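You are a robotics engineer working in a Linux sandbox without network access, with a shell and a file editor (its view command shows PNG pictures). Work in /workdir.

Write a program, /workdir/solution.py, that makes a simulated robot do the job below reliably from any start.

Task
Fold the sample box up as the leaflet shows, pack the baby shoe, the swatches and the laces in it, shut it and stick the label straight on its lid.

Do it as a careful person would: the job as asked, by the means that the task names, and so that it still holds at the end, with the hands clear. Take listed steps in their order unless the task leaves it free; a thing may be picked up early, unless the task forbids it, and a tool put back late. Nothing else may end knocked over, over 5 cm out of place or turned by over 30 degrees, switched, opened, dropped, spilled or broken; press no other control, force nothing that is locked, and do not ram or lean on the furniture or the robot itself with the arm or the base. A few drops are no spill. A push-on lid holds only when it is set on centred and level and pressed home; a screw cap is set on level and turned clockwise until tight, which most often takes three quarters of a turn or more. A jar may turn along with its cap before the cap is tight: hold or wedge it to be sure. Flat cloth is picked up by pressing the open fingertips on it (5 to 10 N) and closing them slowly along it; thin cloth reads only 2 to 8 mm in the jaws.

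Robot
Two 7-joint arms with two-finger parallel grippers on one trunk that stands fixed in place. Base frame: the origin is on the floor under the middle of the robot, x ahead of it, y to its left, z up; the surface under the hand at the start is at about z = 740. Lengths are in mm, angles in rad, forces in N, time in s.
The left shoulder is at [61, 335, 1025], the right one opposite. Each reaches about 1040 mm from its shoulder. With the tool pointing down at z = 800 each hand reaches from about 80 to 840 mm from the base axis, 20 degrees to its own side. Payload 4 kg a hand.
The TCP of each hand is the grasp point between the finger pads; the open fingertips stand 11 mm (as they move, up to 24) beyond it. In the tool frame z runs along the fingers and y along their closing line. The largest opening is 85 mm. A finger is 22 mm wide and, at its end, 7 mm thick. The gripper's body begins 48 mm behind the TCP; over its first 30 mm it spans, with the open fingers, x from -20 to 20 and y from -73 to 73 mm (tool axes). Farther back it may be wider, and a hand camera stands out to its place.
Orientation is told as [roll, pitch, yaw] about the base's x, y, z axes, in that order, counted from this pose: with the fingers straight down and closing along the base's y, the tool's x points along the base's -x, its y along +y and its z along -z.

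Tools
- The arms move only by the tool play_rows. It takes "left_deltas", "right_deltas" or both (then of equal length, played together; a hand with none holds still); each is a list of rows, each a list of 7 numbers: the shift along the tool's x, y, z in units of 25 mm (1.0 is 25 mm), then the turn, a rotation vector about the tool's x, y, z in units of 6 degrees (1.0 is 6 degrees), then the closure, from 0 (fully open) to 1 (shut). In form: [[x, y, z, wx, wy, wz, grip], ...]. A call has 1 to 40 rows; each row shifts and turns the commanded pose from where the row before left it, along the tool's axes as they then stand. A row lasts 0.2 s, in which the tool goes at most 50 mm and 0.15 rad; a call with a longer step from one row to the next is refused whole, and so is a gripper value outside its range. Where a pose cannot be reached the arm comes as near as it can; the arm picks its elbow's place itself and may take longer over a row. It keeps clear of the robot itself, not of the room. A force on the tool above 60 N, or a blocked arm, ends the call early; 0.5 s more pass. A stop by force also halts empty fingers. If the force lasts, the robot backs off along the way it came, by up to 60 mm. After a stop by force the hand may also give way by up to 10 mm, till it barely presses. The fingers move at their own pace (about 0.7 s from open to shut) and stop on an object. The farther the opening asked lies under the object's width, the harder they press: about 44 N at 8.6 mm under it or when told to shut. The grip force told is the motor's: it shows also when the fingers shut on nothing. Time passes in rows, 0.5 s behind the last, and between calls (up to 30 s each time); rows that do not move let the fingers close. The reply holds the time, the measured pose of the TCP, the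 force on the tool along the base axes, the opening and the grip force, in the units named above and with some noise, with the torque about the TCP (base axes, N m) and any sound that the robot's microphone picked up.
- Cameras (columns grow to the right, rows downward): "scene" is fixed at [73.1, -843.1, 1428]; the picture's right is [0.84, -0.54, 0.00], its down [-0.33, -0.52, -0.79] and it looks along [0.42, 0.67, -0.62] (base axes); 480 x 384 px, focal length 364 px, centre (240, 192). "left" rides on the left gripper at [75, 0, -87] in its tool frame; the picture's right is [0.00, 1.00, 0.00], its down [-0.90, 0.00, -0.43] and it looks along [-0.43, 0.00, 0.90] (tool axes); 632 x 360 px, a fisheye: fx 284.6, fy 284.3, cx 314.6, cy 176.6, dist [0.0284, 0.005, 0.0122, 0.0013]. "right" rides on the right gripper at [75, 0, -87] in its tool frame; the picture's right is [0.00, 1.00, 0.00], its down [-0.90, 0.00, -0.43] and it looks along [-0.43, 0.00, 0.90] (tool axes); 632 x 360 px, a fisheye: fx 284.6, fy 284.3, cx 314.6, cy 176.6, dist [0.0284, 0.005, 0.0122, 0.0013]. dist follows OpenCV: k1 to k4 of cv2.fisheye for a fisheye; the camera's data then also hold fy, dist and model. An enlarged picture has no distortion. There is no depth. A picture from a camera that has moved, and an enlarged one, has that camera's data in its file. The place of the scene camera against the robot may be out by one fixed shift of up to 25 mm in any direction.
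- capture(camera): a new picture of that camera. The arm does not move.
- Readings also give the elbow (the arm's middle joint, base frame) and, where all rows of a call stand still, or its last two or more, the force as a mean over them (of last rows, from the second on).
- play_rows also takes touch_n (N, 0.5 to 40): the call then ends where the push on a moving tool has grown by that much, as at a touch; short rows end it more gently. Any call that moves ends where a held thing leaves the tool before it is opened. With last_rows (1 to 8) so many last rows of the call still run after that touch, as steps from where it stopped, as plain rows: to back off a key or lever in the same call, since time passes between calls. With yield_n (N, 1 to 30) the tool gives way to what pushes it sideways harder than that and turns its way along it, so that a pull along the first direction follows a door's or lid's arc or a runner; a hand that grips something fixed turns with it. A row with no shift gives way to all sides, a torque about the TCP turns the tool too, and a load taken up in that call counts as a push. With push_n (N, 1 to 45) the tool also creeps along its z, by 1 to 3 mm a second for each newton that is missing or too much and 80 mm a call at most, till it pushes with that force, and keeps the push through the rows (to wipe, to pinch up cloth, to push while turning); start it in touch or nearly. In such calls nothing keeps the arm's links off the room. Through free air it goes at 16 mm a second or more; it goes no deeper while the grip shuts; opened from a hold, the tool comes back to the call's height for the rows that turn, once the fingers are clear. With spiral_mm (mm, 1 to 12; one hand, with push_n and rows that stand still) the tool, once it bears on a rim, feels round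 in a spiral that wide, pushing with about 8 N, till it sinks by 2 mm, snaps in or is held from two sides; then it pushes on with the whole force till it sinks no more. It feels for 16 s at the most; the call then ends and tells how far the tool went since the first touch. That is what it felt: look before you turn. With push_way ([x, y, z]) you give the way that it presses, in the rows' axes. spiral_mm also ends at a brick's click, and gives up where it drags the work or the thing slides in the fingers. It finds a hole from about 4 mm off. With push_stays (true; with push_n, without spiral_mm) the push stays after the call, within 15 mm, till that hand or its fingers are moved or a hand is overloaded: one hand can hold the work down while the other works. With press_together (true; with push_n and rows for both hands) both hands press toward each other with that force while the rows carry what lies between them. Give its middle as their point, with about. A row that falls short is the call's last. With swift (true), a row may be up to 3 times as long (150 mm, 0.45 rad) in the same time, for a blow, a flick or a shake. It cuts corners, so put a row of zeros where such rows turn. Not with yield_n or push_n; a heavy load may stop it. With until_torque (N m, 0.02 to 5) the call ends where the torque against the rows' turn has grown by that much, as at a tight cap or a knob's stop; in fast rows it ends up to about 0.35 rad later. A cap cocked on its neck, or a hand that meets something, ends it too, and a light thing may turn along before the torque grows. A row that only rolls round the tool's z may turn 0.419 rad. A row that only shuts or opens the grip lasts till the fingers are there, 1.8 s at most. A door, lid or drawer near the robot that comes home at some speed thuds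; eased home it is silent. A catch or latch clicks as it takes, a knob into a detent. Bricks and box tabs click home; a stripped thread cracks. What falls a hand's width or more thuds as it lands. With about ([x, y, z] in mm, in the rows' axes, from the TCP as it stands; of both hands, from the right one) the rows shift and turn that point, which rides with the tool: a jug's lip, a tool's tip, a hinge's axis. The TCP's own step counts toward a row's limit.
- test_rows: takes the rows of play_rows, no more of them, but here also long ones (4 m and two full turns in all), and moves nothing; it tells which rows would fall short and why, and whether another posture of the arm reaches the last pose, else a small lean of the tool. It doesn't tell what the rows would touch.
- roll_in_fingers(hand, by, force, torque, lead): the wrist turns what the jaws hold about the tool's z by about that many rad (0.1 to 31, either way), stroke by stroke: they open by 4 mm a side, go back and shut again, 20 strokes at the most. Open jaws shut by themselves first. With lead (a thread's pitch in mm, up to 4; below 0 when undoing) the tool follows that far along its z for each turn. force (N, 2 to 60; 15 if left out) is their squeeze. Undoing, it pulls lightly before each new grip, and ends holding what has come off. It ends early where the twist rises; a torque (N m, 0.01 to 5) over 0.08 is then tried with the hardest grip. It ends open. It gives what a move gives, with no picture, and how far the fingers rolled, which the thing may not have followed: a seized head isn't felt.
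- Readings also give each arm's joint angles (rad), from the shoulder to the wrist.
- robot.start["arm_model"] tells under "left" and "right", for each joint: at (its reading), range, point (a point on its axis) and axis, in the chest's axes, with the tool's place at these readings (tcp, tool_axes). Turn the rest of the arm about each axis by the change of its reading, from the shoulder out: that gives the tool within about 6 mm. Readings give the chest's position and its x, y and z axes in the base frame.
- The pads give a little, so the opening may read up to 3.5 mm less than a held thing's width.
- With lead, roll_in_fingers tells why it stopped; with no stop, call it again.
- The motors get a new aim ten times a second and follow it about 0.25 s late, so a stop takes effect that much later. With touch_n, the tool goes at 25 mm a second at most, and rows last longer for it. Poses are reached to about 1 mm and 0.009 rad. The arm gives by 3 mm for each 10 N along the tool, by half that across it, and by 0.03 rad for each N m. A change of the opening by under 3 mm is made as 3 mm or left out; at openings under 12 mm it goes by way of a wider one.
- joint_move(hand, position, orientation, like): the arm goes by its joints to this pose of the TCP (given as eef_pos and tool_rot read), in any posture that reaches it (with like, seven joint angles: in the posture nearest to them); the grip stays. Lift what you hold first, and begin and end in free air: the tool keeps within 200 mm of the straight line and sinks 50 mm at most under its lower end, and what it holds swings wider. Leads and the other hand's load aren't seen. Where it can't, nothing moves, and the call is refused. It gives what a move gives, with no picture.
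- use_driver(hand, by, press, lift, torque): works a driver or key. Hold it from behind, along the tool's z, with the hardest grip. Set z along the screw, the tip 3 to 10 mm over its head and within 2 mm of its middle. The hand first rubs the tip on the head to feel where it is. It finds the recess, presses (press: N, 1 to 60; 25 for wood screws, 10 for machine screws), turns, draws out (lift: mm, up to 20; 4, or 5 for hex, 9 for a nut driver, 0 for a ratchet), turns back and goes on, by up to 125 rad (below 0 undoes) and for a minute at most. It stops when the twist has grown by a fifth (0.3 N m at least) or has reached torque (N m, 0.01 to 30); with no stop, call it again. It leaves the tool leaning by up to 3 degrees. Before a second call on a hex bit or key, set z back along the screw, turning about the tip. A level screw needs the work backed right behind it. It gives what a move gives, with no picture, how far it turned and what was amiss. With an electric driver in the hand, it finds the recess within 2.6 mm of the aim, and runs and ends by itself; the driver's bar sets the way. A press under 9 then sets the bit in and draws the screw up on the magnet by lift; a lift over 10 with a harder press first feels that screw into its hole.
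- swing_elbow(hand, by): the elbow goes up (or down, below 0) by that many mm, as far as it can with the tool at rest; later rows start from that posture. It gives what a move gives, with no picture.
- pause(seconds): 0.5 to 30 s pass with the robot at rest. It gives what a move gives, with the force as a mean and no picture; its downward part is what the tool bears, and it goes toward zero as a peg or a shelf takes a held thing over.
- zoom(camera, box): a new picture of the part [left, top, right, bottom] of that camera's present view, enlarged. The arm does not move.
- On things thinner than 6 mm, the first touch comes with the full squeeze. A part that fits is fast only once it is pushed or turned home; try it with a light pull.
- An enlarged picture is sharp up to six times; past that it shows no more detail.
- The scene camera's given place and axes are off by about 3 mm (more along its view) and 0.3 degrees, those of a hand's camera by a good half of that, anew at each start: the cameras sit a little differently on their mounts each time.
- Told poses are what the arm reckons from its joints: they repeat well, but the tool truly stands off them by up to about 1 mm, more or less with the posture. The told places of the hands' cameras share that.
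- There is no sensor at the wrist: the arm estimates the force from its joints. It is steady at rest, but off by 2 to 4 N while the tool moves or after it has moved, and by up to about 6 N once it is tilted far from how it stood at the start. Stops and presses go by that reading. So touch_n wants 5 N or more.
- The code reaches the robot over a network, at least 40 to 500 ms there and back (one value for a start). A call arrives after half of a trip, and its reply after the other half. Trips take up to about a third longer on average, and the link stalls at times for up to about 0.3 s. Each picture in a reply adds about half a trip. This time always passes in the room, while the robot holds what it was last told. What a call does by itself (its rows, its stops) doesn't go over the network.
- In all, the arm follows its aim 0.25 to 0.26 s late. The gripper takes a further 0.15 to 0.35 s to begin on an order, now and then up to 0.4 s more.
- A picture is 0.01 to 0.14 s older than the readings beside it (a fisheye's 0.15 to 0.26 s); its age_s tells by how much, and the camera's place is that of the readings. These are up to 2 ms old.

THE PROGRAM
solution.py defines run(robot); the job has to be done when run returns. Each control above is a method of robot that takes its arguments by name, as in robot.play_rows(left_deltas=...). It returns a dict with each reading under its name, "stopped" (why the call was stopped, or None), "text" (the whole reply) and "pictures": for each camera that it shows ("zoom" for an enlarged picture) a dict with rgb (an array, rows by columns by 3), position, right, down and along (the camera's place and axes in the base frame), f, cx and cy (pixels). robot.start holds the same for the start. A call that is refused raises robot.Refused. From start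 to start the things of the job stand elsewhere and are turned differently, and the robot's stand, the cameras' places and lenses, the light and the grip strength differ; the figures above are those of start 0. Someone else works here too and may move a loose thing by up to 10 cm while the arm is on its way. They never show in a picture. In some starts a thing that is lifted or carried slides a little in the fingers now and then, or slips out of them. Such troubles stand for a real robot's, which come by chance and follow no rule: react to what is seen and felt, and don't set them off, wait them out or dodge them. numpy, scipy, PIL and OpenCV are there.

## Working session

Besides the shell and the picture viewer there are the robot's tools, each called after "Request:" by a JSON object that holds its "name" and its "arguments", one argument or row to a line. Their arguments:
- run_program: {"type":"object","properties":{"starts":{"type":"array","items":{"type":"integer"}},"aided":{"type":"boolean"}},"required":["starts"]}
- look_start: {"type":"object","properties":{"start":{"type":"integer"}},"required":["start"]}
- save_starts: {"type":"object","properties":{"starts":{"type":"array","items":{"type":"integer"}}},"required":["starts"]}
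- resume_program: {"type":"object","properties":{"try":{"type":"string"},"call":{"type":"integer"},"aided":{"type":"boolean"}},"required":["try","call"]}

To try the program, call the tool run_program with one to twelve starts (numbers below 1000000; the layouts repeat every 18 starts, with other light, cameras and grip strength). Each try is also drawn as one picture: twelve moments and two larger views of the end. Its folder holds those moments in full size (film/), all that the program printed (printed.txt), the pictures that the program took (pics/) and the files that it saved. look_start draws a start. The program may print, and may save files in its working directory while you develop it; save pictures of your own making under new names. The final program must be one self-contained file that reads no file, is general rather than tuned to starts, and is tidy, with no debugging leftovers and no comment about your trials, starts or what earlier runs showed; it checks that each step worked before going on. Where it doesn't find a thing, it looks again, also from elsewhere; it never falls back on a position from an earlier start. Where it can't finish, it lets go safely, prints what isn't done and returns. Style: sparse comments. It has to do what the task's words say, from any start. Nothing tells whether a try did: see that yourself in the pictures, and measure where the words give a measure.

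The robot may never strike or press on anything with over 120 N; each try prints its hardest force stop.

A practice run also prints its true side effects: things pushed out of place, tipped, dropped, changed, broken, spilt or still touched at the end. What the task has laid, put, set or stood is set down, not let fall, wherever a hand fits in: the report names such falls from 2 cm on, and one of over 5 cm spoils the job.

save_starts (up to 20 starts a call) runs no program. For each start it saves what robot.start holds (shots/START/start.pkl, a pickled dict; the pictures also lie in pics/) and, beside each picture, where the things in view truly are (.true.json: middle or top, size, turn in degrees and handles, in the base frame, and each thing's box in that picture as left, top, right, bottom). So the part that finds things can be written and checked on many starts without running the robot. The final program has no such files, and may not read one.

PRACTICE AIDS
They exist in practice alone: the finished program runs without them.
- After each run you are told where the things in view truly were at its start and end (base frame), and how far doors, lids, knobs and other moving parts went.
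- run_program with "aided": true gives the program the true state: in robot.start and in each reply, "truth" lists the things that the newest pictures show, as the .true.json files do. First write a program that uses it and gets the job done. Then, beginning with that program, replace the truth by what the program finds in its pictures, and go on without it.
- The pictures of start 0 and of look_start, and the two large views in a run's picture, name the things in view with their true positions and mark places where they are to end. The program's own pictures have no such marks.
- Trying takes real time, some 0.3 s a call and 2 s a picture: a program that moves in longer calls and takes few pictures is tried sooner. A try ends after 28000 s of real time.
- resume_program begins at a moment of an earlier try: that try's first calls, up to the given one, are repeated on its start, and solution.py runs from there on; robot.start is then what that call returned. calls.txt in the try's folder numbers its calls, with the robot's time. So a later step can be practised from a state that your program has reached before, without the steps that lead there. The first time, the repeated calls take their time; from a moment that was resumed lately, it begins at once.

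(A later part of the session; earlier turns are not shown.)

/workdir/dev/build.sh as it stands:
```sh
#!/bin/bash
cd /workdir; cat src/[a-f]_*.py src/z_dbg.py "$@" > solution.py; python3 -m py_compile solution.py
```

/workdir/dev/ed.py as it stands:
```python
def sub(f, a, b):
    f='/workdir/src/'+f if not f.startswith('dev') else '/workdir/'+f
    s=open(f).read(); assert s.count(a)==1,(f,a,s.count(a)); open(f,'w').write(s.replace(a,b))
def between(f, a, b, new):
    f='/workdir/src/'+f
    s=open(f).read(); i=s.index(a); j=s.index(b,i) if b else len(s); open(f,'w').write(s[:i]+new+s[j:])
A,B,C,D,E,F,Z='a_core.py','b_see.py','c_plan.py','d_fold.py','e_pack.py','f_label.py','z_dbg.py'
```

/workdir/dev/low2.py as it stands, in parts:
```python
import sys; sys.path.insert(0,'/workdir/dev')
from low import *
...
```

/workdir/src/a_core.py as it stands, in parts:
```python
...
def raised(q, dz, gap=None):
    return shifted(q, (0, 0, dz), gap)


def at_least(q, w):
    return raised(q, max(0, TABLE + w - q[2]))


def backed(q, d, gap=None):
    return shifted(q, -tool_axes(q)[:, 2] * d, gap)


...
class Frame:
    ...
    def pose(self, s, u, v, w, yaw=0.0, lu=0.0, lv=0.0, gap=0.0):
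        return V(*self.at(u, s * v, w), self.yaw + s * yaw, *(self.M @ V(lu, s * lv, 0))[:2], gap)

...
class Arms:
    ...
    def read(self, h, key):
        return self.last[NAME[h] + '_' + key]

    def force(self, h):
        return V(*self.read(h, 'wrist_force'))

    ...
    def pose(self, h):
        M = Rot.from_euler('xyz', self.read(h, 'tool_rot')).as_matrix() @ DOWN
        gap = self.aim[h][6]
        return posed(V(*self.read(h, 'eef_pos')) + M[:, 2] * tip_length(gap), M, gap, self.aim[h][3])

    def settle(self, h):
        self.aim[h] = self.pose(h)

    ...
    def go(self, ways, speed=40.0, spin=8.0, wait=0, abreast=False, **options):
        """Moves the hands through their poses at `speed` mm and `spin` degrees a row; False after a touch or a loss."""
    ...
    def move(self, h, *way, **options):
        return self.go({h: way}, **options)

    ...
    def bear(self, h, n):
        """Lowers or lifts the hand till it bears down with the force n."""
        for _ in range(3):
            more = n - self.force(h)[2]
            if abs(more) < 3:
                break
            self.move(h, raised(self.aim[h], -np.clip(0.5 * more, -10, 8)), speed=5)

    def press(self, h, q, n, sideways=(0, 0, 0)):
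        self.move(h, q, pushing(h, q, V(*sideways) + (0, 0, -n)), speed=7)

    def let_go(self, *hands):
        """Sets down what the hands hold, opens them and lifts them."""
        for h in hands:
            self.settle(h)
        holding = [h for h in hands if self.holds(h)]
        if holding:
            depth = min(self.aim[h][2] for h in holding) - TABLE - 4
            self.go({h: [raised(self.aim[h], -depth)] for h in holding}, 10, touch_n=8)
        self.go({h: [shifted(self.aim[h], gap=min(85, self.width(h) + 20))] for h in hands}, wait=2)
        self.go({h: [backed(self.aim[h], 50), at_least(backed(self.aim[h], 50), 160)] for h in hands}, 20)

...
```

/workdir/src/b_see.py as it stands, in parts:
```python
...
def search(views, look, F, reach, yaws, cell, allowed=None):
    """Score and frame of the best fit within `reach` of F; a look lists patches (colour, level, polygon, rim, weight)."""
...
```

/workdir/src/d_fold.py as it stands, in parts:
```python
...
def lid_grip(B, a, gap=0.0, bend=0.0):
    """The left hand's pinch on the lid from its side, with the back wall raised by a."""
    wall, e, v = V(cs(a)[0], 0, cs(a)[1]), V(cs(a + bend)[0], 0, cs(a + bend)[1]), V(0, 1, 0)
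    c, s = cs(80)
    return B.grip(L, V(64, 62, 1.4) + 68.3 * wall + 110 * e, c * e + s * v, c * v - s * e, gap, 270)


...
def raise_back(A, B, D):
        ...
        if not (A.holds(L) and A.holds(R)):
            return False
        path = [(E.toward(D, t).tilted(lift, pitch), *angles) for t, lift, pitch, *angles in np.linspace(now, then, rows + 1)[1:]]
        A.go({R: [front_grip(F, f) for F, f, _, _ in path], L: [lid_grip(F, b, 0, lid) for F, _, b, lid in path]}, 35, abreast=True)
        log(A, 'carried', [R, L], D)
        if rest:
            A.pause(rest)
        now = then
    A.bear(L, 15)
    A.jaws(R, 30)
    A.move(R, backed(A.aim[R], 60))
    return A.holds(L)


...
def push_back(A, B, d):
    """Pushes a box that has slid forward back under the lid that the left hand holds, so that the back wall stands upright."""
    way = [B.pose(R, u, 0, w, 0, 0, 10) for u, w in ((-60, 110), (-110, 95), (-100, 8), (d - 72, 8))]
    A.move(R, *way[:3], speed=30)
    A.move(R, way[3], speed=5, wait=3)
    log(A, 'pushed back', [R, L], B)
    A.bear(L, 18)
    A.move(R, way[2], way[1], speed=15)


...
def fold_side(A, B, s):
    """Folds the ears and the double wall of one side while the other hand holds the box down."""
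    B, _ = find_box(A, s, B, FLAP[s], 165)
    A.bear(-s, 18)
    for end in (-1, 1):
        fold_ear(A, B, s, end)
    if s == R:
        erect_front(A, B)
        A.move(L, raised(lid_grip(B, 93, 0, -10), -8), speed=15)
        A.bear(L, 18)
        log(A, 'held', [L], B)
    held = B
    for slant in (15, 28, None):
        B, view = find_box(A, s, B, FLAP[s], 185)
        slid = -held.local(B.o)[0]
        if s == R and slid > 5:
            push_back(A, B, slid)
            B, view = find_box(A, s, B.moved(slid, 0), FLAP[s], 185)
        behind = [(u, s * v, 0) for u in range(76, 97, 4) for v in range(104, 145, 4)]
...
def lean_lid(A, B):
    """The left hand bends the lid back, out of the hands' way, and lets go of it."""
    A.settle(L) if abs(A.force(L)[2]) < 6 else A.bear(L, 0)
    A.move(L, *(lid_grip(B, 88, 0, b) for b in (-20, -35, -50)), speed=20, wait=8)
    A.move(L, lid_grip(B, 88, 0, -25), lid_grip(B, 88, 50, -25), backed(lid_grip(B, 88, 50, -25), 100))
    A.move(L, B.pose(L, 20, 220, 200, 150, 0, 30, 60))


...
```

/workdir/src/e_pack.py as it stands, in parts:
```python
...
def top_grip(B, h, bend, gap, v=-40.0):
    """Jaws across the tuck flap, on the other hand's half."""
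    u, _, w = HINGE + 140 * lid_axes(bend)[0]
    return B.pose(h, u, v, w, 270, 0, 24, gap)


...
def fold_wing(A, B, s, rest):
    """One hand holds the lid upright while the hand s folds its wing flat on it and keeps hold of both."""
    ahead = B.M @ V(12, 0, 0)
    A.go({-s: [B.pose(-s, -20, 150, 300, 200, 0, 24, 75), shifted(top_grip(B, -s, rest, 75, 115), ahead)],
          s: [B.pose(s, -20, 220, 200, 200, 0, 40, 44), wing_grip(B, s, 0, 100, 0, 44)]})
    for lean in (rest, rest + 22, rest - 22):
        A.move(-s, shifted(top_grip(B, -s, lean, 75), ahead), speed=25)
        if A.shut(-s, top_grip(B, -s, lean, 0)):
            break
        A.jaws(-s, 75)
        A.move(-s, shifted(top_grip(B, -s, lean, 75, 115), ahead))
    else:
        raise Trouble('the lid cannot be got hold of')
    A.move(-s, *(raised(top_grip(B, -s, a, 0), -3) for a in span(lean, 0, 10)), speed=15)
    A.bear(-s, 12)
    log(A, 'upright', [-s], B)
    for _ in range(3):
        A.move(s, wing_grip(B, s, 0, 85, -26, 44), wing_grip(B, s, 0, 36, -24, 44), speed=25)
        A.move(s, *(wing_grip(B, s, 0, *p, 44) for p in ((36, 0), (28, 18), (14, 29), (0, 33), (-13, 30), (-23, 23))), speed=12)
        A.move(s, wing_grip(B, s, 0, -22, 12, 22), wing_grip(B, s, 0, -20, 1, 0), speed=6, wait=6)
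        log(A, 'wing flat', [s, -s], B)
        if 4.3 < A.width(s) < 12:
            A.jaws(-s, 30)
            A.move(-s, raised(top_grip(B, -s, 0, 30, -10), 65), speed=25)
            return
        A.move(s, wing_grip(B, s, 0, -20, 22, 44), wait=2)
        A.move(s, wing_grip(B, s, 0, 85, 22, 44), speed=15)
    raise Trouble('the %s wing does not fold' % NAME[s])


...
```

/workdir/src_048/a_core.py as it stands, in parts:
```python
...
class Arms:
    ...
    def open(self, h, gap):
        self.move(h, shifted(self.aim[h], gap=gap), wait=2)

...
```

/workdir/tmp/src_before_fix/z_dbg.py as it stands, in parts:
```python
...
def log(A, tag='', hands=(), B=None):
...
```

```bash
cd /workdir; for d in runs/09[0-4]_start506; do echo $d; sed -E 's/ e-?[0-9]+ j[-0-9,|]+//g' $d/log.txt | grep -vE 'spot|!!' | head -12 | cut -c1-200; done; cat dev/t_ears.py
```

```text
runs/090_start506
   survey 6 228.00 (400.3,36.6,16.0) [0.9, 1.2, 1.5, -0.0, 0.0, -0.1] [-0.5, 0.9, -0.6, -0.2, 0.0, 0.1] 
   place 11.42 470.00 -10.00 3 
   blank (399.8,37.2,16.1) 30 119 96 T(400,37,16)
front at 0 t29 box0,-0,-0/0
push -1.1 t32 r[-136.9 -30.6 0.0] d[8 -1 0] f[-14 2 5] l[9.9 -24.7 5.6] d[-8 4 -15] f[5 0 27] box0,-0,-0/0
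peeled t36 r[-81.3 -31.2 66.8] d[2 0 -2] f[-5 -1 8] box0,-0,-0/0 F80
front at 39 t40 box0,-0,-0/0 F42
pinched 64 t46 r[-83.5 -49.9 40.7] d[1 -0 -1] f[-1 1 -2] w3.2 box0,-0,-0/0 F64
lid t57 r[-96.6 -50.6 335.3] d[1 1 -1] f[-0 -2 -3] w2.9 l[220.7 61.8 190.6] d[-1 0 0] f[2 2 -3] w3.2 box-4,-2,0/21 F20
carried t60 r[-71.1 -35.5 169.5] d[-0 -1 -0] f[-2 0 2] w3.8 l[146.3 65.9 321.7] d[-2 -1 0] f[4 3 -2] w3.2 box-28,13,-3/25 F139 B23 Lid4 RFe-3
carried t74 r[-65.0 -50.2 114.3] d[1 0 0] f[-2 -1 -1] w2.9 l[110.4 62.3 245.2] d[-0 -0 -2] f[2 4 -0] w3.2 box-2,-1,0/1 F92 B70 RFe-1
carried t76 r[-71.6 -50.5 45.5] d[0 0 -2] f[-2 -4 3] w2.9 l[17.6 62.8 174.8] d[0 -1 -1] f[3 4 0] w3.2 box-1,-1,0/0 F81 B103
runs/091_start506
{'name': 'sample box', 'centre': [446.0, -23.0, 742.0], 'size': [186.0, 128.0, 3.0], 'yaw': -87.0, 'tilt': 0, 'foot_top_z': [740.0, 743.0]}
astride t146 r[28.1 -93.3 84.3] d[-0 -0 -1] f[0 2 0] w61.4 box-3,-1,-1/0 B77 Lid7 RFe88 RBe96 RO83 RT5 RI50
level t149 r[28.2 -81.5 55.6] d[-0 -1 -5] f[0 1 6] w33.9 box-3,-1,-1/0 RBe89 RO89 RT8 RI116
down t150 r[28.6 -83.6 50.2] d[-1 -4 -11] f[-3 2 19] w27.2 box-3,-2,-1/0 RT24
pressed t162 r[29.8 -92.3 8.2] d[-2 -5 -20] f[-5 -1 41] w12.5 box-1,-3,-1/0 B83 Lid-1 RT69 RI109
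loose t165 r[29.0 -91.0 10.1] d[-1 -6 -22] f[3 1 0] w15.7 box1,-0,-1/0 RT63 RI114
pressed t174 r[28.5 -91.4 8.0] d[-1 -4 -20] f[-5 -1 43] w11.2 box4,-3,0/0 RT70 RI109
loose t177 r[27.5 -91.5 9.3] d[0 -4 -21] f[0 0 1] w14.7 box5,-2,0/0 RT66 RI112
pressed t186 r[29.6 -94.4 6.6] d[-2 -4 -20] f[-6 1 41] w11.5 box5,-5,0/0 RT83 RI98
loose t188 r[29.0 -94.1 8.3] d[-1 -4 -22] f[0 1 0] w15.4 box7,-3,0/0
outside 0.00 clicks 2 t196 box7,-2,0/4
runs/092_start506
start t96 l[116.3 66.1 169.0] d[-0 0 0] f[4 2 10] w2.9 r[-20.0 -160.4 174.9] d[0 0 0] f[0 2 0] w60.2 box1,0,0/0 B80 Lid-11
ear t102 r[-47.5 -47.2 13.2] d[1 1 1] f[1 1 2] box-15,2,-1/0 F80 B70 Lid-2 RFe153
after t104 l[114.2 66.7 165.3] d[2 -1 4] f[1 3 5] w3.2 box-15,2,-1/0 RFe84
ear t110 r[41.6 -48.0 12.8] d[5 2 1] f[-7 -5 2] box-9,4,0/0 RBe172
after t112 l[114.9 66.3 165.4] d[1 -0 4] f[1 3 4] w3.2 box-14,-0,0/0 RBe96
erect t118 l[115.6 66.7 166.9] d[1 -1 2] f[3 2 8] w3.2 r[-110.7 -55.5 94.6] d[1 1 0] f[1 2 -0] box-8,-0,0/0 F84 B73 Lid-5
moved t119 l[73.8 63.5 175.5] d[0 -1 -5] f[3 6 18] w3.2 box-14,-3,0/0 B81 Lid2
held t119 l[73.8 63.5 175.5] d[0 -1 -5] f[3 6 18] w3.2 box-14,-3,0/0
runs/093_start506
box t95 box2,-0,0/0 B80 Lid-11
held t96 l[108.9 62.2 167.7] d[-1 -0 -4] f[6 2 17] w3.2 box-10,-4,-1/0
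box t98 box3,0,-1/0
held t100 l[109.3 62.7 168.3] d[-2 -1 -5] f[6 4 18] w3.2 box-5,-3,-1/0 B83 Lid-16
box t102 box1,0,-0/0
held t103 l[108.5 62.7 167.8] d[-1 -1 -4] f[4 5 17] w3.2 box-6,-4,-0/0
box t105 box1,-0,0/0
ear t112 r[-47.1 -46.5 14.2] d[1 0 -0] f[1 2 -1] box-0,0,0/0 F77 RFe169
ear t120 r[46.2 -45.2 14.0] d[0 -1 -0] f[-3 -1 0] box-1,0,0/0 B81 Lid-14 RFe94 RBe172
held t130 l[74.3 65.5 175.0] d[-0 -3 -4] f[2 10 21] w3.2 box-1,-1,0/0 F84 B92 Lid-10 RBe95
box t133 box1,-0,0/0
behind 0.00 0.99 t133 box1,-0,0/0
runs/094_start506
box t95 box2,-0,0/0 B80 Lid-11
ear t102 r[-46.6 -46.8 13.4] d[0 1 1] f[0 2 1] box-13,2,-1/0 F80 B70 Lid-2 RFe154
ear t110 r[42.8 -48.4 12.9] d[4 2 1] f[-6 -3 2] box-8,3,0/0 RFe85 RBe172
held t118 l[73.9 63.3 175.8] d[-0 -1 -5] f[2 5 19] w3.2 box-11,-4,0/0 F84 B84 RBe96
box t121 box2,-0,0/0
pushed back t128 r[-65.2 -2.0 8.3] d[6 2 -0] f[-10 -3 4] l[86.4 66.2 176.0] d[0 -1 -5] f[2 5 18] w3.2 box13,-2,1/0 F92 B92 Lid-8
box t133 box1,0,0/0
behind 0.00 0.92 t133 box1,0,0/0
push -1.6 t137 r[-0.7 -239.0 -0.1] d[-0 8 -1] f[-0 -12 5] l[75.4 66.4 175.9] d[0 -1 -5] f[1 5 18] w3.2 box1,0,0/0
peeled t141 r[-1.6 -171.7 62.9] d[0 -1 -0] f[1 -1 2] box1,2,-1/0 RT10 RI82
hem t144 r[0.2 -185.5 42.3] d[-0 -1 -1] f[-0 3 -0] w3.2 box1,1,-1/0 RO2 RT4 RI57
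let go t150 r[-0.0 -156.8 142.5] d[0 -1 -1] f[0 1 -1] w40.0 box-0,0,0/0 RO34 RT1 RI35


def run(robot):
    A = resumed(robot, 270, -90)
    A.aim[L][6] = 0
    A.settle(L)
    real = A.bear

    def skip(h, n):
        A.bear = real

    if SKIP:
        A.bear = skip
    B = fold_side(A, Frame(470, -10, 3), R)
```

```bash
cd /workdir; python3 - <<'E'
import glob,re
rows=[]
for f in sorted(glob.glob('runs/0[6-9]*_start*/log.txt')):
    L=open(f).read().split('\n')
    c=[l for l in L if l.startswith('carried')]
    h=[l for l in L if l.startswith('held')]
    if not c or not h: continue
    g=lambda l:[float(x) for x in ' '.join(re.search(r'l\[(.*?)\] d\[(.*?)\] f\[(.*?)\]',l).groups()).split()]
    a,b=g(c[-1]),g(h[0])
    box=re.search(r'box(-?\d+),(-?\d+)',h[0])
    rows.append((f[5:18],a[2],a[5],a[8],b[2],b[5],b[8],b[2]+b[5],box and box.group(0)))
for r in rows: print(*r)
E
```

```text
064_start373/ 172.4 -1.0 3.0 179.6 -9.0 15.0 170.6 box-2,-1
064_start416/ 172.5 -1.0 1.0 179.5 -9.0 18.0 170.5 box-3,0
064_start417/ 171.8 -0.0 1.0 178.3 -7.0 17.0 171.3 box-2,2
064_start418/ 172.1 -0.0 2.0 175.6 -10.0 16.0 165.6 box-3,-4
064_start419/ 171.8 -0.0 -3.0 178.0 -12.0 18.0 166.0 box-1,1
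064_start420/ 170.1 2.0 -0.0 163.4 -8.0 16.0 155.4 box-17,-5
064_start421/ 171.3 0.0 -2.0 177.5 -11.0 17.0 166.5 box-2,-0
064_start422/ 172.4 -1.0 0.0 177.6 -10.0 17.0 167.6 box-4,-0
064_start423/ 171.8 -0.0 2.0 178.6 -8.0 15.0 170.6 box-1,-2
064_start424/ 172.3 -1.0 -3.0 177.4 -10.0 17.0 167.4 box-1,-1
064_start425/ 172.1 -0.0 2.0 176.6 -10.0 17.0 166.6 box-3,-2
064_start426/ 171.6 0.0 0.0 176.9 -11.0 16.0 165.9 box-1,-4
072_start427/ 171.5 0.0 -0.0 176.3 -12.0 17.0 164.3 box-3,-4
072_start428/ 172.3 -1.0 -4.0 178.5 -11.0 17.0 167.5 box-2,2
072_start429/ 172.0 -0.0 -1.0 178.4 -11.0 18.0 167.4 box-2,-1
072_start430/ 174.0 -2.0 9.0 181.6 -8.0 19.0 173.6 box-1,2
072_start431/ 173.1 -1.0 7.0 179.8 -6.0 18.0 173.8 box-3,-5
072_start432/ 172.7 -1.0 -6.0 179.2 -15.0 16.0 164.2 box-1,2
072_start433/ 172.9 -1.0 0.0 178.3 -10.0 18.0 168.3 box-1,-1
072_start434/ 172.3 -1.0 3.0 178.1 -10.0 20.0 168.1 box-2,-1
072_start435/ 172.1 -0.0 3.0 176.6 -9.0 18.0 167.6 box-4,-2
072_start436/ 170.6 1.0 3.0 177.2 -6.0 16.0 171.2 box-1,-3
072_start437/ 172.0 -0.0 2.0 179.3 -9.0 15.0 170.3 box-2,3
072_start438/ 171.8 -0.0 -2.0 177.4 -10.0 16.0 167.4 box-1,3
078_start409/ 173.5 -2.0 -1.0 178.5 -12.0 16.0 166.5 box-2,3
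078_start432/ 172.5 -1.0 -7.0 175.7 -15.0 16.0 160.7 box-2,-4
078_start433/ 172.6 -1.0 1.0 178.5 -11.0 17.0 167.5 box-2,-1
078_start439/ 173.0 -1.0 -1.0 180.0 -12.0 18.0 168.0 box-3,1
078_start440/ 173.2 -2.0 3.0 180.0 -9.0 15.0 171.0 box-1,2
078_start441/ 171.9 -0.0 3.0 179.1 -8.0 18.0 171.1 box-1,2
078_start442/ 172.6 -1.0 -1.0 177.6 -11.0 17.0 166.6 box-2,-1
078_start443/ 172.4 -1.0 -2.0 177.3 -11.0 17.0 166.3 box-2,-2
078_start444/ 171.9 -0.0 -2.0 177.6 -11.0 18.0 166.6 box-1,-0
078_start450/ 171.8 -0.0 -1.0 178.6 -11.0 15.0 167.6 box-2,-3
079_start451/ 173.9 -2.0 9.0 181.6 -7.0 20.0 174.6 box-2,-1
079_start452/ 171.6 0.0 -2.0 177.7 -9.0 18.0 168.7 box-1,-1
079_start453/ 172.2 -1.0 1.0 177.9 -10.0 18.0 167.9 box-2,-0
079_start454/ 171.7 -0.0 -2.0 177.2 -9.0 16.0 168.2 box-2,-0
079_start455/ 172.6 -1.0 0.0 177.1 -11.0 17.0 166.1 box-4,0
079_start460/ 171.4 0.0 -3.0 172.9 -10.0 16.0 162.9 box-4,-11
079_start463/ 173.4 -2.0 -1.0 176.9 -11.0 16.0 165.9 box-2,-1
079_start464/ 172.3 -1.0 -2.0 179.2 -10.0 18.0 169.2 box-1,-0
079_start465/ 172.2 -1.0 0.0 178.1 -10.0 17.0 168.1 box-5,-1
079_start466/ 173.2 -2.0 3.0 180.6 -10.0 18.0 170.6 box-0,-1
079_start467/ 172.4 -1.0 -5.0 179.3 -12.0 16.0 167.3 box-2,3
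090_start506/ 171.9 -0.0 0.0 178.1 -11.0 17.0 167.1 box-3,-1
095_start512/ 172.2 -1.0 -2.0 177.7 -12.0 16.0 165.7 box-2,1
095_start513/ 172.1 -0.0 4.0 179.1 -8.0 15.0 171.1 box-2,2
095_start514/ 173.4 -2.0 -0.0 180.0 -12.0 18.0 168.0 box-2,-1
095_start515/ 172.4 -1.0 -0.0 179.1 -13.0 16.0 166.1 box-3,0
095_start516/ 171.1 1.0 -8.0 173.5 -13.0 16.0 160.5 box-12,2
095_start517/ 171.3 0.0 -1.0 177.6 -12.0 16.0 165.6 box-3,0
095_start524/ 172.1 -0.0 4.0 179.1 -8.0 19.0 171.1 box-1,1
095_start527/ 172.4 -1.0 -2.0 176.3 -12.0 17.0 164.3 box-2,0
095_start528/ 172.3 -1.0 -4.0 178.0 -12.0 18.0 166.0 box-2,1
095_start529/ 173.2 -2.0 1.0 175.8 -11.0 18.0 164.8 box-5,-5
095_start542/ 172.5 -1.0 -0.0 178.7 -10.0 17.0 168.7 box-3,-1
095_start546/ 173.7 -2.0 1.0 176.4 -12.0 18.0 164.4 box-4,1
```

```bash
cd /workdir; python3 - <<'E'
import glob,re,numpy as np
for tag in ('upright','wall held'):
    rows=[]
    for f in sorted(glob.glob('runs/0[6-9]*_start*/log.txt')):
        for l in open(f):
            if l.startswith(tag):
                m=re.search(r'[lr]\[(.*?)\] d\[(.*?)\] f\[(.*?)\]',l)
                a=[float(x) for x in ' '.join(m.groups()).split()]
                rows.append((a[2],a[5],a[8],a[2]+a[5]))
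    r=np.array(rows); print(tag,len(r)); print(np.percentile(r,[0,3,10,50,90,97,100],axis=0).round(1))
E
```

```text
upright 108
[[204.5 -11.    9.  196.1]
 [205.1 -10.    9.  197.1]
 [205.8  -9.    9.  198.9]
 [208.5  -7.   10.  200.9]
 [210.   -6.   11.  203.1]
 [210.3  -5.   12.  203.5]
 [210.7  -4.   12.  204. ]]
wall held 59
[[ 45.3 -14.   16.   33.9]
 [ 46.  -12.   17.   35.3]
 [ 46.3 -11.   18.   36.1]
 [ 47.6 -10.   19.   37.7]
 [ 48.2  -7.8  21.   39.9]
 [ 48.4  -7.   22.   40.2]
 [ 48.5  -7.   22.   40.4]]
```

```bash
cd /workdir; cp -r src src_095; python3 - <<'E'
import sys; sys.path.insert(0,'/workdir/dev')
from ed import *
sub(A,'''    def press(self, h, q, n, sideways=(0, 0, 0)):''','''    def weigh(self, h, q, give):
        """Bears down near q till the arm gives by so many mm: a hand that lies on its side reads its force too badly."""
        self.move(h, raised(q, -give), speed=12)
        self.move(h, raised(q, np.clip(self.pose(h)[2] - q[2], -4, 3) - give))

    def press(self, h, q, n, sideways=(0, 0, 0)):''')
sub(A,'''        self.go({h: [backed(self.aim[h], 50), at_least(backed(self.aim[h], 50), 160)] for h in hands}, 20)''',
'''        away = {h: backed(self.aim[h], 50 + 0.6 * np.hypot(*self.aim[h][4:6])) for h in hands}
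        self.go({h: [q, at_least(q, 160)] for h, q in away.items()}, 20)''')
sub(D,'''    A.bear(L, 15)
''','''    A.weigh(L, A.aim[L], 11)
''')
sub(D,'''    A.bear(L, 18)
    A.move(R, way[2], way[1], speed=15)''','''    A.move(R, way[2], way[1], speed=15)''')
sub(D,'''    A.bear(-s, 18)
    for end''','''    log(A, 'bearing', [-s], B)
    for end''')
sub(D,'''        A.move(L, raised(lid_grip(B, 93, 0, -10), -8), speed=15)
        A.bear(L, 18)
''','''        A.weigh(L, lid_grip(B, 93, 0, -10), 11)
''')
sub(D,'''    A.settle(L) if abs(A.force(L)[2]) < 6 else A.bear(L, 0)
''','''    A.move(L, raised(A.aim[L], A.pose(L)[2] - A.aim[L][2]))
''')
sub(E,'''    A.bear(-s, 12)
''','''    A.weigh(-s, top_grip(B, -s, 0, 0), 7)
''')
E
dev/build.sh
```

```text
(no output)
```

Request:
{"name": "run_program", "arguments": {
  "starts": [516,430,432,451,420,460],
  "aided": true
}}

```text
start 516: the program ran to its end; ended at 583 s after 277 calls; force stops 0; side effects: none; picture: runs/096_start516/film.png
truly, at the start (base frame, mm): sample box middle [532.0, 60.0, 741.0], turned -81.0 degrees; baby shoe middle [626.0, -255.0, 762.0], turned -10.0 degrees; sample box inside top [536.0, 61.0, 743.0], turned -81.0 degrees; swatches middle [333.0, -173.0, 748.0], turned 163.0 degrees; laces middle [340.0, 398.0, 749.0], turned -23.0 degrees; label middle [623.0, 323.0, 815.0], turned -94.0 degrees; label feeder middle [660.0, 321.0, 777.0], turned -94.0 degrees; sample box right front ear middle [456.0, -73.0, 741.0], turned to -0.0 degrees (shut 90.0, open 0.0); sample box left inner wall middle [500.0, 259.0, 741.0], turned to 0.0 degrees (shut 90.0, open 0.0); sample box right outer wall middle [553.0, -66.0, 741.0], turned to 0.0 degrees (shut 90.0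, open 0.0); sample box right wall top middle [559.0, -103.0, 741.0], turned to 0.0 degrees (shut 90.0, open 0.0); sample box left wall top middle [506.0, 223.0, 741.0], turned to 0.0 degrees (shut 90.0, open 0.0); sample box right inner wall middle [565.0, -139.0, 741.0], turned to 0.0 degrees (shut 90.0, open 0.0); sample box front wall middle [436.0, 44.0, 741.0], turned to 0.0 degrees (shut 90.0, open 0.0); sample box left back ear middle [609.0, 193.0, 741.0], turned to 0.0 degrees (shut 90.0, open 0.0); sample box left outer wall middle [512.0, 186.0, 741.0], turned to 0.0 degrees (shut 90.0, open 0.0)
truly, at the end (base frame, mm): label middle [429.0, 33.0, 809.0], turned -91.0 degrees; football boot middle [483.0, -408.0, 775.0], turned 90.0 degrees; label feeder middle [660.0, 321.0, 777.0], turned -94.0 degrees; sample box left wall top middle [429.0, 145.0, 810.0], turned to 81.8 degrees (shut 90.0, open 0.0); sample box left outer wall middle [429.0, 148.0, 776.0], turned to 89.7 degrees (shut 90.0, open 0.0); sample box left inner wall middle [429.0, 141.0, 777.0], turned to 97.5 degrees (shut 90.0, open 0.0); leaflet middle [789.0, -325.0, 873.0], turned -90.0 degrees; sample box lid middle [428.0, 55.0, 807.0], turned to 91.0 degrees (shut 90.0, open 0.0); sample box back wall middle [491.0, 53.0, 776.0], turned to 91.1 degrees (shut 90.0, open 0.0); sample box right wall top middle [426.0, -36.0, 810.0], turned to 79.2 degrees (shut 90.0, open 0.0); shoe jack middle [525.0, -649.0, 793.0], turned -180.0 degrees; sample box right outer wall middle [426.0, -39.0, 776.0], turned to 89.7 degrees (shut 90.0, open 0.0); sample box right inner wall middle [426.0, -32.0, 777.0], turned to 100.1 degrees (shut 90.0, open 0.0); sample box front wall middle [363.0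, 56.0, 775.0], turned to 89.2 degrees (shut 90.0, open 0.0)
truly, parts that move: sample box right front ear turns from 90 (shut) to 0 (open) degrees: -0 at the start, -11.1 to 168 on the way, 89.6 at the end; sample box left inner wall turns from 90 (shut) to 0 (open) degrees: 0 at the start, 0 to 135.6 on the way, 97.5 at the end; sample box right outer wall turns from 90 (shut) to 0 (open) degrees: 0 at the start, -1.8 to 90.5 on the way, 89.7 at the end; sample box right wall top turns from 90 (shut) to 0 (open) degrees: 0 at the start, 0 to 84.3 on the way, 79.2 at the end; sample box left wall top turns from 90 (shut) to 0 (open) degrees: 0 at the start, 0 to 87.9 on the way, 81.8 at the end; sample box right inner wall turns from 90 (shut) to 0 (open) degrees: 0 at the start, 0 to 133.2 on the way, 100.1 at the end; sample box front wall turns from 90 (shut) to 0 (open) degrees: 0 at the start, 0 to 141.6 on the way, 89.2 at the end; sample box left back ear turns from 90 (shut) to 0 (open) degrees: 0 at the start, 0 to 172 on the way, 89.6 at the end

start 430: the program ran to its end; ended at 590 s after 285 calls; force stops 0; side effects: none; picture: runs/096_start430/film.png
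truly, at the start (base frame, mm): sample box middle [439.0, 88.0, 741.0], turned -99.0 degrees; baby shoe middle [424.0, -257.0, 762.0], turned 57.0 degrees; sample box inside top [443.0, 87.0, 743.0], turned -99.0 degrees; swatches middle [594.0, -205.0, 748.0], turned -57.0 degrees; laces middle [503.0, 417.0, 749.0], turned -94.0 degrees; label middle [643.0, 293.0, 815.0], turned -97.0 degrees; sample box right back ear middle [515.0, -45.0, 741.0], turned to 0.0 degrees (shut 90.0, open 0.0); sample box right lid wing middle [614.0, -50.0, 741.0], turned to 0.0 degrees (shut 90.0, open 0.0); sample box left inner wall middle [472.0, 287.0, 741.0], turned to 0.0 degrees (shut 90.0, open 0.0); sample box right wall top middle [412.0, -75.0, 741.0], turned to 0.0 degrees (shut 90.0, open 0.0); sample box right outer wall middle [418.0, -38.0, 741.0], turned to 0.0 degrees (shut 90.0, open 0.0); sample box right inner wall middle [406.0, -111.0, 741.0], turned to 0.0 degrees (shut 90.0, open 0.0); sample box left wall top middle [466.0, 251.0, 741.0], turned to 0.0 degrees (shut 90.0, open 0.0); sample box left outer wall middle [460.0, 214.0, 741.0], turned to 0.0 degrees (shut 90.0, open 0.0); sample box back wall middle [536.0, 72.0, 741.0], turned to -0.0 degrees (shut 90.0, open 0.0); sample box lid middle [631.0, 56.0, 741.0], turned to -0.0 degrees (shut 90.0, open 0.0)
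truly, at the end (base frame, mm): label middle [425.0, 79.0, 809.0], turned -86.0 degrees; football boot middle [533.0, -408.0, 775.0], turned 90.0 degrees; sample box left wall top middle [413.0, 189.0, 810.0], turned to 80.3 degrees (shut 90.0, open 0.0); sample box left inner wall middle [413.0, 186.0, 777.0], turned to 99.0 degrees (shut 90.0, open 0.0); label feeder middle [679.0, 289.0, 777.0], turned -97.0 degrees; sample box lid middle [418.0, 99.0, 807.0], turned to 91.1 degrees (shut 90.0, open 0.0); sample box back wall middle [481.0, 103.0, 776.0], turned to 91.0 degrees (shut 90.0, open 0.0); leaflet middle [821.0, -311.0, 873.0], turned -95.0 degrees; sample box front wall middle [353.0, 96.0, 775.0], turned to 89.4 degrees (shut 90.0, open 0.0); sample box right wall top middle [422.0, 9.0, 810.0], turned to 81.2 degrees (shut 90.0, open 0.0); sample box right inner wall middle [422.0, 13.0, 777.0], turned to 98.1 degrees (shut 90.0, open 0.0); sample box right outer wall middle [422.0, 6.0, 776.0], turned to 89.7 degrees (shut 90.0, open 0.0)
truly, parts that move: sample box right back ear turns from 90 (shut) to 0 (open) degrees: 0 at the start, 0 to 172 on the way, 89.6 at the end; sample box right lid wing turns from 90 (shut) to 0 (open) degrees: 0 at the start, -1.8 to 172 on the way, 101.9 at the end; sample box left inner wall turns from 90 (shut) to 0 (open) degrees: 0 at the start, 0 to 133.3 on the way, 99 at the end; sample box right wall top turns from 90 (shut) to 0 (open) degrees: 0 at the start, 0 to 88.3 on the way, 81.2 at the end; sample box right outer wall turns from 90 (shut) to 0 (open) degrees: 0 at the start, -1.9 to 90.4 on the way, 89.7 at the end; sample box right inner wall turns from 90 (shut) to 0 (open) degrees: 0 at the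 start, 0 to 133.3 on the way, 98.1 at the end; sample box left wall top turns from 90 (shut) to 0 (open) degrees: 0 at the start, 0 to 87.2 on the way, 80.3 at the end; sample box left outer wall turns from 90 (shut) to 0 (open) degrees: 0 at the start, -0.1 to 90.4 on the way, 89.7 at the end

start 432: the program ran to its end; ended at 637 s after 282 calls; force stops 0; side effects: none; picture: runs/096_start432/film.png
truly, at the start (base frame, mm): sample box middle [514.0, -91.0, 741.0], turned -85.0 degrees; baby shoe middle [385.0, -427.0, 762.0], turned -132.0 degrees; sample box inside top [518.0, -90.0, 743.0], turned -85.0 degrees; swatches middle [559.0, -394.0, 748.0], turned 166.0 degrees; laces middle [342.0, 80.0, 749.0], turned 142.0 degrees; label middle [548.0, 233.0, 815.0], turned -120.0 degrees; sample box left outer wall middle [502.0, 36.0, 741.0], turned to 0.0 degrees (shut 90.0, open 0.0); sample box left wall top middle [498.0, 73.0, 741.0], turned to 0.0 degrees (shut 90.0, open 0.0); sample box left front ear middle [406.0, 18.0, 741.0], turned to -0.0 degrees (shut 90.0, open 0.0); sample box left inner wall middle [495.0, 110.0, 741.0], turned to 0.0 degrees (shut 90.0, open 0.0); sample box left back ear middle [599.0, 37.0, 741.0], turned to 0.0 degrees (shut 90.0, open 0.0); sample box front wall middle [417.0, -100.0, 741.0], turned to 0.0 degrees (shut 90.0, open 0.0); label feeder middle [580.0, 214.0, 777.0], turned -120.0 degrees; sample box back wall middle [612.0, -81.0, 741.0], turned to -0.0 degrees (shut 90.0, open 0.0); football boot middle [483.0, -558.0, 775.0], turned 90.0 degrees; sample box right inner wall middle [533.0, -292.0, 741.0], turned to 0.0 degrees (shut 90.0, open 0.0)
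truly, at the end (base frame, mm): label middle [479.0, -148.0, 809.0], turned -88.0 degrees; sample box right wall top middle [476.0, -215.0, 810.0], turned to 81.6 degrees (shut 90.0, open 0.0); sample box right outer wall middle [476.0, -218.0, 776.0], turned to 89.7 degrees (shut 90.0, open 0.0); sample box right lid wing middle [476.0, -202.0, 782.0], turned to 102.0 degrees (shut 90.0, open 0.0); label feeder middle [580.0, 214.0, 777.0], turned -120.0 degrees; sample box lid middle [475.0, -125.0, 807.0], turned to 91.1 degrees (shut 90.0, open 0.0); sample box back wall middle [538.0, -123.0, 776.0], turned to 91.1 degrees (shut 90.0, open 0.0); football boot middle [483.0, -558.0, 775.0], turned 90.0 degrees; sample box front wall middle [410.0, -126.0, 775.0], turned to 89.3 degrees (shut 90.0, open 0.0); leaflet middle [759.0, -466.0, 873.0], turned -90.0 degrees; sample box left wall top middle [472.0, -35.0, 810.0], turned to 80.0 degrees (shut 90.0, open 0.0); sample box left lid wing middle [473.0, -49.0, 782.0], turned to 103.2 degrees (shut 90.0, open 0.0); sample box left inner wall middle [472.0, -39.0, 777.0], turned to 99.3 degrees (shut 90.0, open 0.0); sample box left outer wall middle [472.0, -31.0, 776.0], turned to 89.7 degrees (shut 90.0, open 0.0)
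truly, parts that move: sample box left outer wall turns from 90 (shut) to 0 (open) degrees: 0 at the start, 0 to 90.5 on the way, 89.7 at the end; sample box left wall top turns from 90 (shut) to 0 (open) degrees: 0 at the start, 0 to 88.4 on the way, 80 at the end; sample box left front ear turns from 90 (shut) to 0 (open) degrees: -0 at the start, -0 to 171.4 on the way, 89.6 at the end; sample box left inner wall turns from 90 (shut) to 0 (open) degrees: 0 at the start, 0 to 136 on the way, 99.3 at the end; sample box left back ear turns from 90 (shut) to 0 (open) degrees: 0 at the start, 0 to 172 on the way, 89.6 at the end; sample box front wall turns from 90 (shut) to 0 (open) degrees: 0 at the start, 0 to 142.1 on the way, 89.3 at the end; sample box back wall turns from 90 (shut) to 0 (open) degrees: -0 at the start, -0.7 to 131.1 on the way, 91.1 at the end; sample box right inner wall turns from 90 (shut) to 0 (open) degrees: 0 at the start, 0 to 133.2 on the way, 97.7 at the end

start 451: the program ran to its end; ended at 600 s after 297 calls; force stops 0; side effects: none; picture: runs/096_start451/film.png
truly, at the start (base frame, mm): sample box middle [467.0, 71.0, 741.0], turned -92.0 degrees; baby shoe middle [435.0, -240.0, 762.0], turned 10.0 degrees; sample box inside top [471.0, 71.0, 743.0], turned -92.0 degrees; swatches middle [554.0, -245.0, 748.0], turned -8.0 degrees; laces middle [346.0, 261.0, 749.0], turned 169.0 degrees; label middle [607.0, 314.0, 815.0], turned -95.0 degrees; sample box right inner wall middle [459.0, -131.0, 741.0], turned to 0.0 degrees (shut 90.0, open 0.0); sample box right wall top middle [461.0, -94.0, 741.0], turned to 0.0 degrees (shut 90.0, open 0.0); sample box right back ear middle [559.0, -51.0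, 741.0], turned to 0.0 degrees (shut 90.0, open 0.0); sample box right outer wall middle [462.0, -57.0, 741.0], turned to 0.0 degrees (shut 90.0, open 0.0); sample box right lid wing middle [658.0, -44.0, 741.0], turned to 0.0 degrees (shut 90.0, open 0.0); sample box right front ear middle [366.0, -44.0, 741.0], turned to -0.0 degrees (shut 90.0, open 0.0); sample box back wall middle [565.0, 67.0, 741.0], turned to -0.0 degrees (shut 90.0, open 0.0); sample box left front ear middle [375.0, 193.0, 741.0], turned to -0.0 degrees (shut 90.0, open 0.0); sample box left outer wall middle [472.0, 198.0, 741.0], turned to 0.0 degrees (shut 90.0, open 0.0); sample box left wall top middle [473.0, 235.0, 741.0], turned to 0.0 degrees (shut 90.0, open 0.0)
truly, at the end (base frame, mm): label middle [496.0, 5.0, 809.0], turned -91.0 degrees; football boot middle [483.0, -408.0, 775.0], turned 90.0 degrees; label feeder middle [644.0, 311.0, 777.0], turned -95.0 degrees; sample box left wall top middle [493.0, 117.0, 810.0], turned to 79.0 degrees (shut 90.0, open 0.0); sample box left outer wall middle [493.0, 121.0, 776.0], turned to 89.7 degrees (shut 90.0, open 0.0); sample box left inner wall middle [493.0, 114.0, 777.0], turned to 100.3 degrees (shut 90.0, open 0.0); leaflet middle [780.0, -317.0, 873.0], turned -89.0 degrees; sample box left lid wing middle [494.0, 103.0, 782.0], turned to 103.2 degrees (shut 90.0, open 0.0); sample box right wall top middle [491.0, -63.0, 810.0], turned to 84.0 degrees (shut 90.0, open 0.0); sample box right outer wall middle [491.0, -66.0, 776.0], turned to 89.6 degrees (shut 90.0, open 0.0); sample box right inner wall middle [491.0, -59.0, 777.0], turned to 95.4 degrees (shut 90.0, open 0.0); sample box lid middle [492.0, 27.0,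 807.0], turned to 91.1 degrees (shut 90.0, open 0.0); sample box back wall middle [555.0, 26.0, 776.0], turned to 91.1 degrees (shut 90.0, open 0.0); sample box front wall middle [428.0, 28.0, 775.0], turned to 89.3 degrees (shut 90.0, open 0.0)
truly, parts that move: sample box right inner wall turns from 90 (shut) to 0 (open) degrees: 0 at the start, 0 to 128.8 on the way, 95.4 at the end; sample box right wall top turns from 90 (shut) to 0 (open) degrees: 0 at the start, 0 to 89 on the way, 84 at the end; sample box right back ear turns from 90 (shut) to 0 (open) degrees: 0 at the start, -1.7 to 172 on the way, 89.6 at the end; sample box right outer wall turns from 90 (shut) to 0 (open) degrees: 0 at the start, -1.9 to 90.5 on the way, 89.6 at the end; sample box right lid wing turns from 90 (shut) to 0 (open) degrees: 0 at the start, -6.9 to 172 on the way, 101.8 at the end; sample box right front ear turns from 90 (shut) to 0 (open) degrees: -0 at the start, -8.6 to 167.2 on the way, 89.6 at the end; sample box back wall turns from 90 (shut) to 0 (open) degrees: -0 at the start, -0.8 to 135.6 on the way, 91.1 at the end; sample box left front ear turns from 90 (shut) to 0 (open) degrees: -0 at the start, -0 to 172 on the way, 89.6 at the end

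start 420: the program ran to its end; ended at 586 s after 287 calls; force stops 0; side effects: none; picture: runs/096_start420/film.png
truly, at the start (base frame, mm): sample box middle [490.0, -49.0, 741.0], turned -69.0 degrees; baby shoe middle [459.0, -343.0, 762.0], turned 76.0 degrees; sample box inside top [493.0, -48.0, 743.0], turned -69.0 degrees; swatches middle [716.0, -307.0, 748.0], turned 154.0 degrees; laces middle [569.0, 400.0, 749.0], turned 6.0 degrees; label middle [738.0, 260.0, 815.0], turned -95.0 degrees; sample box left back ear middle [537.0, 96.0, 741.0], turned to 0.0 degrees (shut 90.0, open 0.0); sample box left inner wall middle [416.0, 138.0, 741.0], turned to 0.0 degrees (shut 90.0, open 0.0); sample box left wall top middle [430.0, 104.0, 741.0], turned to 0.0 degrees (shut 90.0, open 0.0); sample box left outer wall middle [443.0, 69.0, 741.0], turned to 0.0 degrees (shut 90.0, open 0.0); sample box left lid wing middle [633.0, 122.0, 741.0], turned to 0.0 degrees (shut 90.0, open 0.0); sample box back wall middle [581.0, -14.0, 741.0], turned to -0.0 degrees (shut 90.0, open 0.0); sample box right front ear middle [443.0, -195.0, 741.0], turned to -0.0 degrees (shut 90.0, open 0.0); sample box right inner wall middle [563.0, -237.0, 741.0], turned to 0.0 degrees (shut 90.0, open 0.0); sample box right wall top middle [550.0, -203.0, 741.0], turned to 0.0 degrees (shut 90.0, open 0.0); sample box right outer wall middle [536.0, -168.0, 741.0], turned to 0.0 degrees (shut 90.0, open 0.0)
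truly, at the end (base frame, mm): label middle [475.0, 9.0, 809.0], turned -89.0 degrees; football boot middle [583.0, -458.0, 775.0], turned 90.0 degrees; sample box left wall top middle [468.0, 122.0, 810.0], turned to 83.8 degrees (shut 90.0, open 0.0); sample box left inner wall middle [468.0, 118.0, 777.0], turned to 95.6 degrees (shut 90.0, open 0.0); sample box right wall top middle [472.0, -58.0, 810.0], turned to 82.7 degrees (shut 90.0, open 0.0); sample box right outer wall middle [472.0, -62.0, 776.0], turned to 89.6 degrees (shut 90.0, open 0.0); sample box right inner wall middle [472.0, -55.0, 777.0], turned to 96.6 degrees (shut 90.0, open 0.0); label feeder middle [775.0, 257.0, 777.0], turned -95.0 degrees; sample box lid middle [470.0, 32.0, 807.0], turned to 91.1 degrees (shut 90.0, open 0.0); sample box back wall middle [533.0, 33.0, 776.0], turned to 91.0 degrees (shut 90.0, open 0.0); sample box front wall middle [405.0, 30.0, 775.0], turned to 89.4 degrees (shut 90.0, open 0.0); leaflet middle [894.0, -371.0, 873.0], turned -91.0 degrees
truly, parts that move: sample box left back ear turns from 90 (shut) to 0 (open) degrees: 0 at the start, -0.2 to 172 on the way, 89.6 at the end; sample box left inner wall turns from 90 (shut) to 0 (open) degrees: 0 at the start, 0 to 135.4 on the way, 95.6 at the end; sample box left wall top turns from 90 (shut) to 0 (open) degrees: 0 at the start, 0 to 88.5 on the way, 83.8 at the end; sample box left outer wall turns from 90 (shut) to 0 (open) degrees: 0 at the start, 0 to 90.5 on the way, 89.6 at the end; sample box left lid wing turns from 90 (shut) to 0 (open) degrees: 0 at the start, -1.5 to 172 on the way, 103.2 at the end; sample box back wall turns from 90 (shut) to 0 (open) degrees: -0 at the start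, -0.7 to 134 on the way, 91 at the end; sample box right front ear turns from 90 (shut) to 0 (open) degrees: -0 at the start, -10.1 to 167.7 on the way, 89.6 at the end; sample box right inner wall turns from 90 (shut) to 0 (open) degrees: 0 at the start, 0 to 130.9 on the way, 96.6 at the end

start 460: the program ran to its end; ended at 593 s after 283 calls; force stops 0; side effects: none; picture: runs/096_start460/film.png
truly, at the start (base frame, mm): sample box middle [495.0, 68.0, 741.0], turned -116.0 degrees; baby shoe middle [697.0, -179.0, 762.0], turned 101.0 degrees; sample box inside top [498.0, 67.0, 743.0], turned -116.0 degrees; swatches middle [521.0, -162.0, 748.0], turned 102.0 degrees; laces middle [463.0, 332.0, 749.0], turned -10.0 degrees; label middle [657.0, 386.0, 815.0], turned -115.0 degrees; sample box left front ear middle [459.0, 217.0, 741.0], turned to -0.0 degrees (shut 90.0, open 0.0); sample box left inner wall middle [583.0, 250.0, 741.0], turned to 0.0 degrees (shut 90.0, open 0.0); sample box left wall top middle [567.0, 217.0, 741.0], turned to 0.0 degrees (shut 90.0, open 0.0); sample box left outer wall middle [550.0, 183.0, 741.0], turned to 0.0 degrees (shut 90.0, open 0.0); sample box right back ear middle [530.0, -81.0, 741.0], turned to 0.0 degrees (shut 90.0, open 0.0); sample box right inner wall middle [407.0, -113.0, 741.0], turned to 0.0 degrees (shut 90.0, open 0.0); sample box right lid wing middle [624.0, -113.0, 741.0], turned to 0.0 degrees (shut 90.0, open 0.0); sample box right wall top middle [423.0, -80.0, 741.0], turned to 0.0 degrees (shut 90.0, open 0.0); sample box right outer wall middle [439.0, -47.0, 741.0], turned to 0.0 degrees (shut 90.0, open 0.0); sample box front wall middle [407.0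, 111.0, 741.0], turned to 0.0 degrees (shut 90.0, open 0.0)
truly, at the end (base frame, mm): label middle [542.0, 73.0, 809.0], turned -101.0 degrees; football boot middle [583.0, -408.0, 775.0], turned 90.0 degrees; sample box left wall top middle [555.0, 184.0, 810.0], turned to 78.2 degrees (shut 90.0, open 0.0); sample box left outer wall middle [556.0, 188.0, 776.0], turned to 89.7 degrees (shut 90.0, open 0.0); sample box left inner wall middle [554.0, 181.0, 777.0], turned to 101.0 degrees (shut 90.0, open 0.0); sample box left lid wing middle [553.0, 171.0, 782.0], turned to 103.2 degrees (shut 90.0, open 0.0); label feeder middle [690.0, 370.0, 777.0], turned -115.0 degrees; sample box lid middle [538.0, 96.0, 807.0], turned to 91.0 degrees (shut 90.0, open 0.0); sample box front wall middle [475.0, 108.0, 775.0], turned to 89.3 degrees (shut 90.0, open 0.0); sample box tuck flap middle [477.0, 108.0, 774.0], turned to 88.6 degrees (shut 90.0, open 0.0); sample box back wall middle [600.0, 84.0, 776.0], turned to 91.1 degrees (shut 90.0, open 0.0); sample box right wall top middle [520.0, 7.0, 810.0], turned to 84.4 degrees (shut 90.0, open 0.0); shoe jack middle [625.0, -649.0, 793.0], turned 180.0 degrees; sample box right inner wall middle [521.0, 11.0, 777.0], turned to 95.0 degrees (shut 90.0, open 0.0); sample box right outer wall middle [520.0, 4.0, 776.0], turned to 89.6 degrees (shut 90.0, open 0.0); leaflet middle [881.0, -314.0, 873.0], turned -90.0 degrees
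truly, parts that move: sample box left front ear turns from 90 (shut) to 0 (open) degrees: -0 at the start, -1.1 to 170.8 on the way, 89.6 at the end; sample box left inner wall turns from 90 (shut) to 0 (open) degrees: 0 at the start, 0 to 135.5 on the way, 101 at the end; sample box left wall top turns from 90 (shut) to 0 (open) degrees: 0 at the start, 0 to 86.2 on the way, 78.2 at the end; sample box left outer wall turns from 90 (shut) to 0 (open) degrees: 0 at the start, -0.1 to 90.5 on the way, 89.7 at the end; sample box right back ear turns from 90 (shut) to 0 (open) degrees: 0 at the start, 0 to 172 on the way, 89.6 at the end; sample box right inner wall turns from 90 (shut) to 0 (open) degrees: 0 at the start, 0 to 132 on the way, 95 at the end; sample box right lid wing turns from 90 (shut) to 0 (open) degrees: 0 at the start, -1.3 to 172 on the way, 101.6 at the end; sample box right wall top turns from 90 (shut) to 0 (open) degrees: 0 at the start, 0 to 88.9 on the way, 84.4 at the end
```

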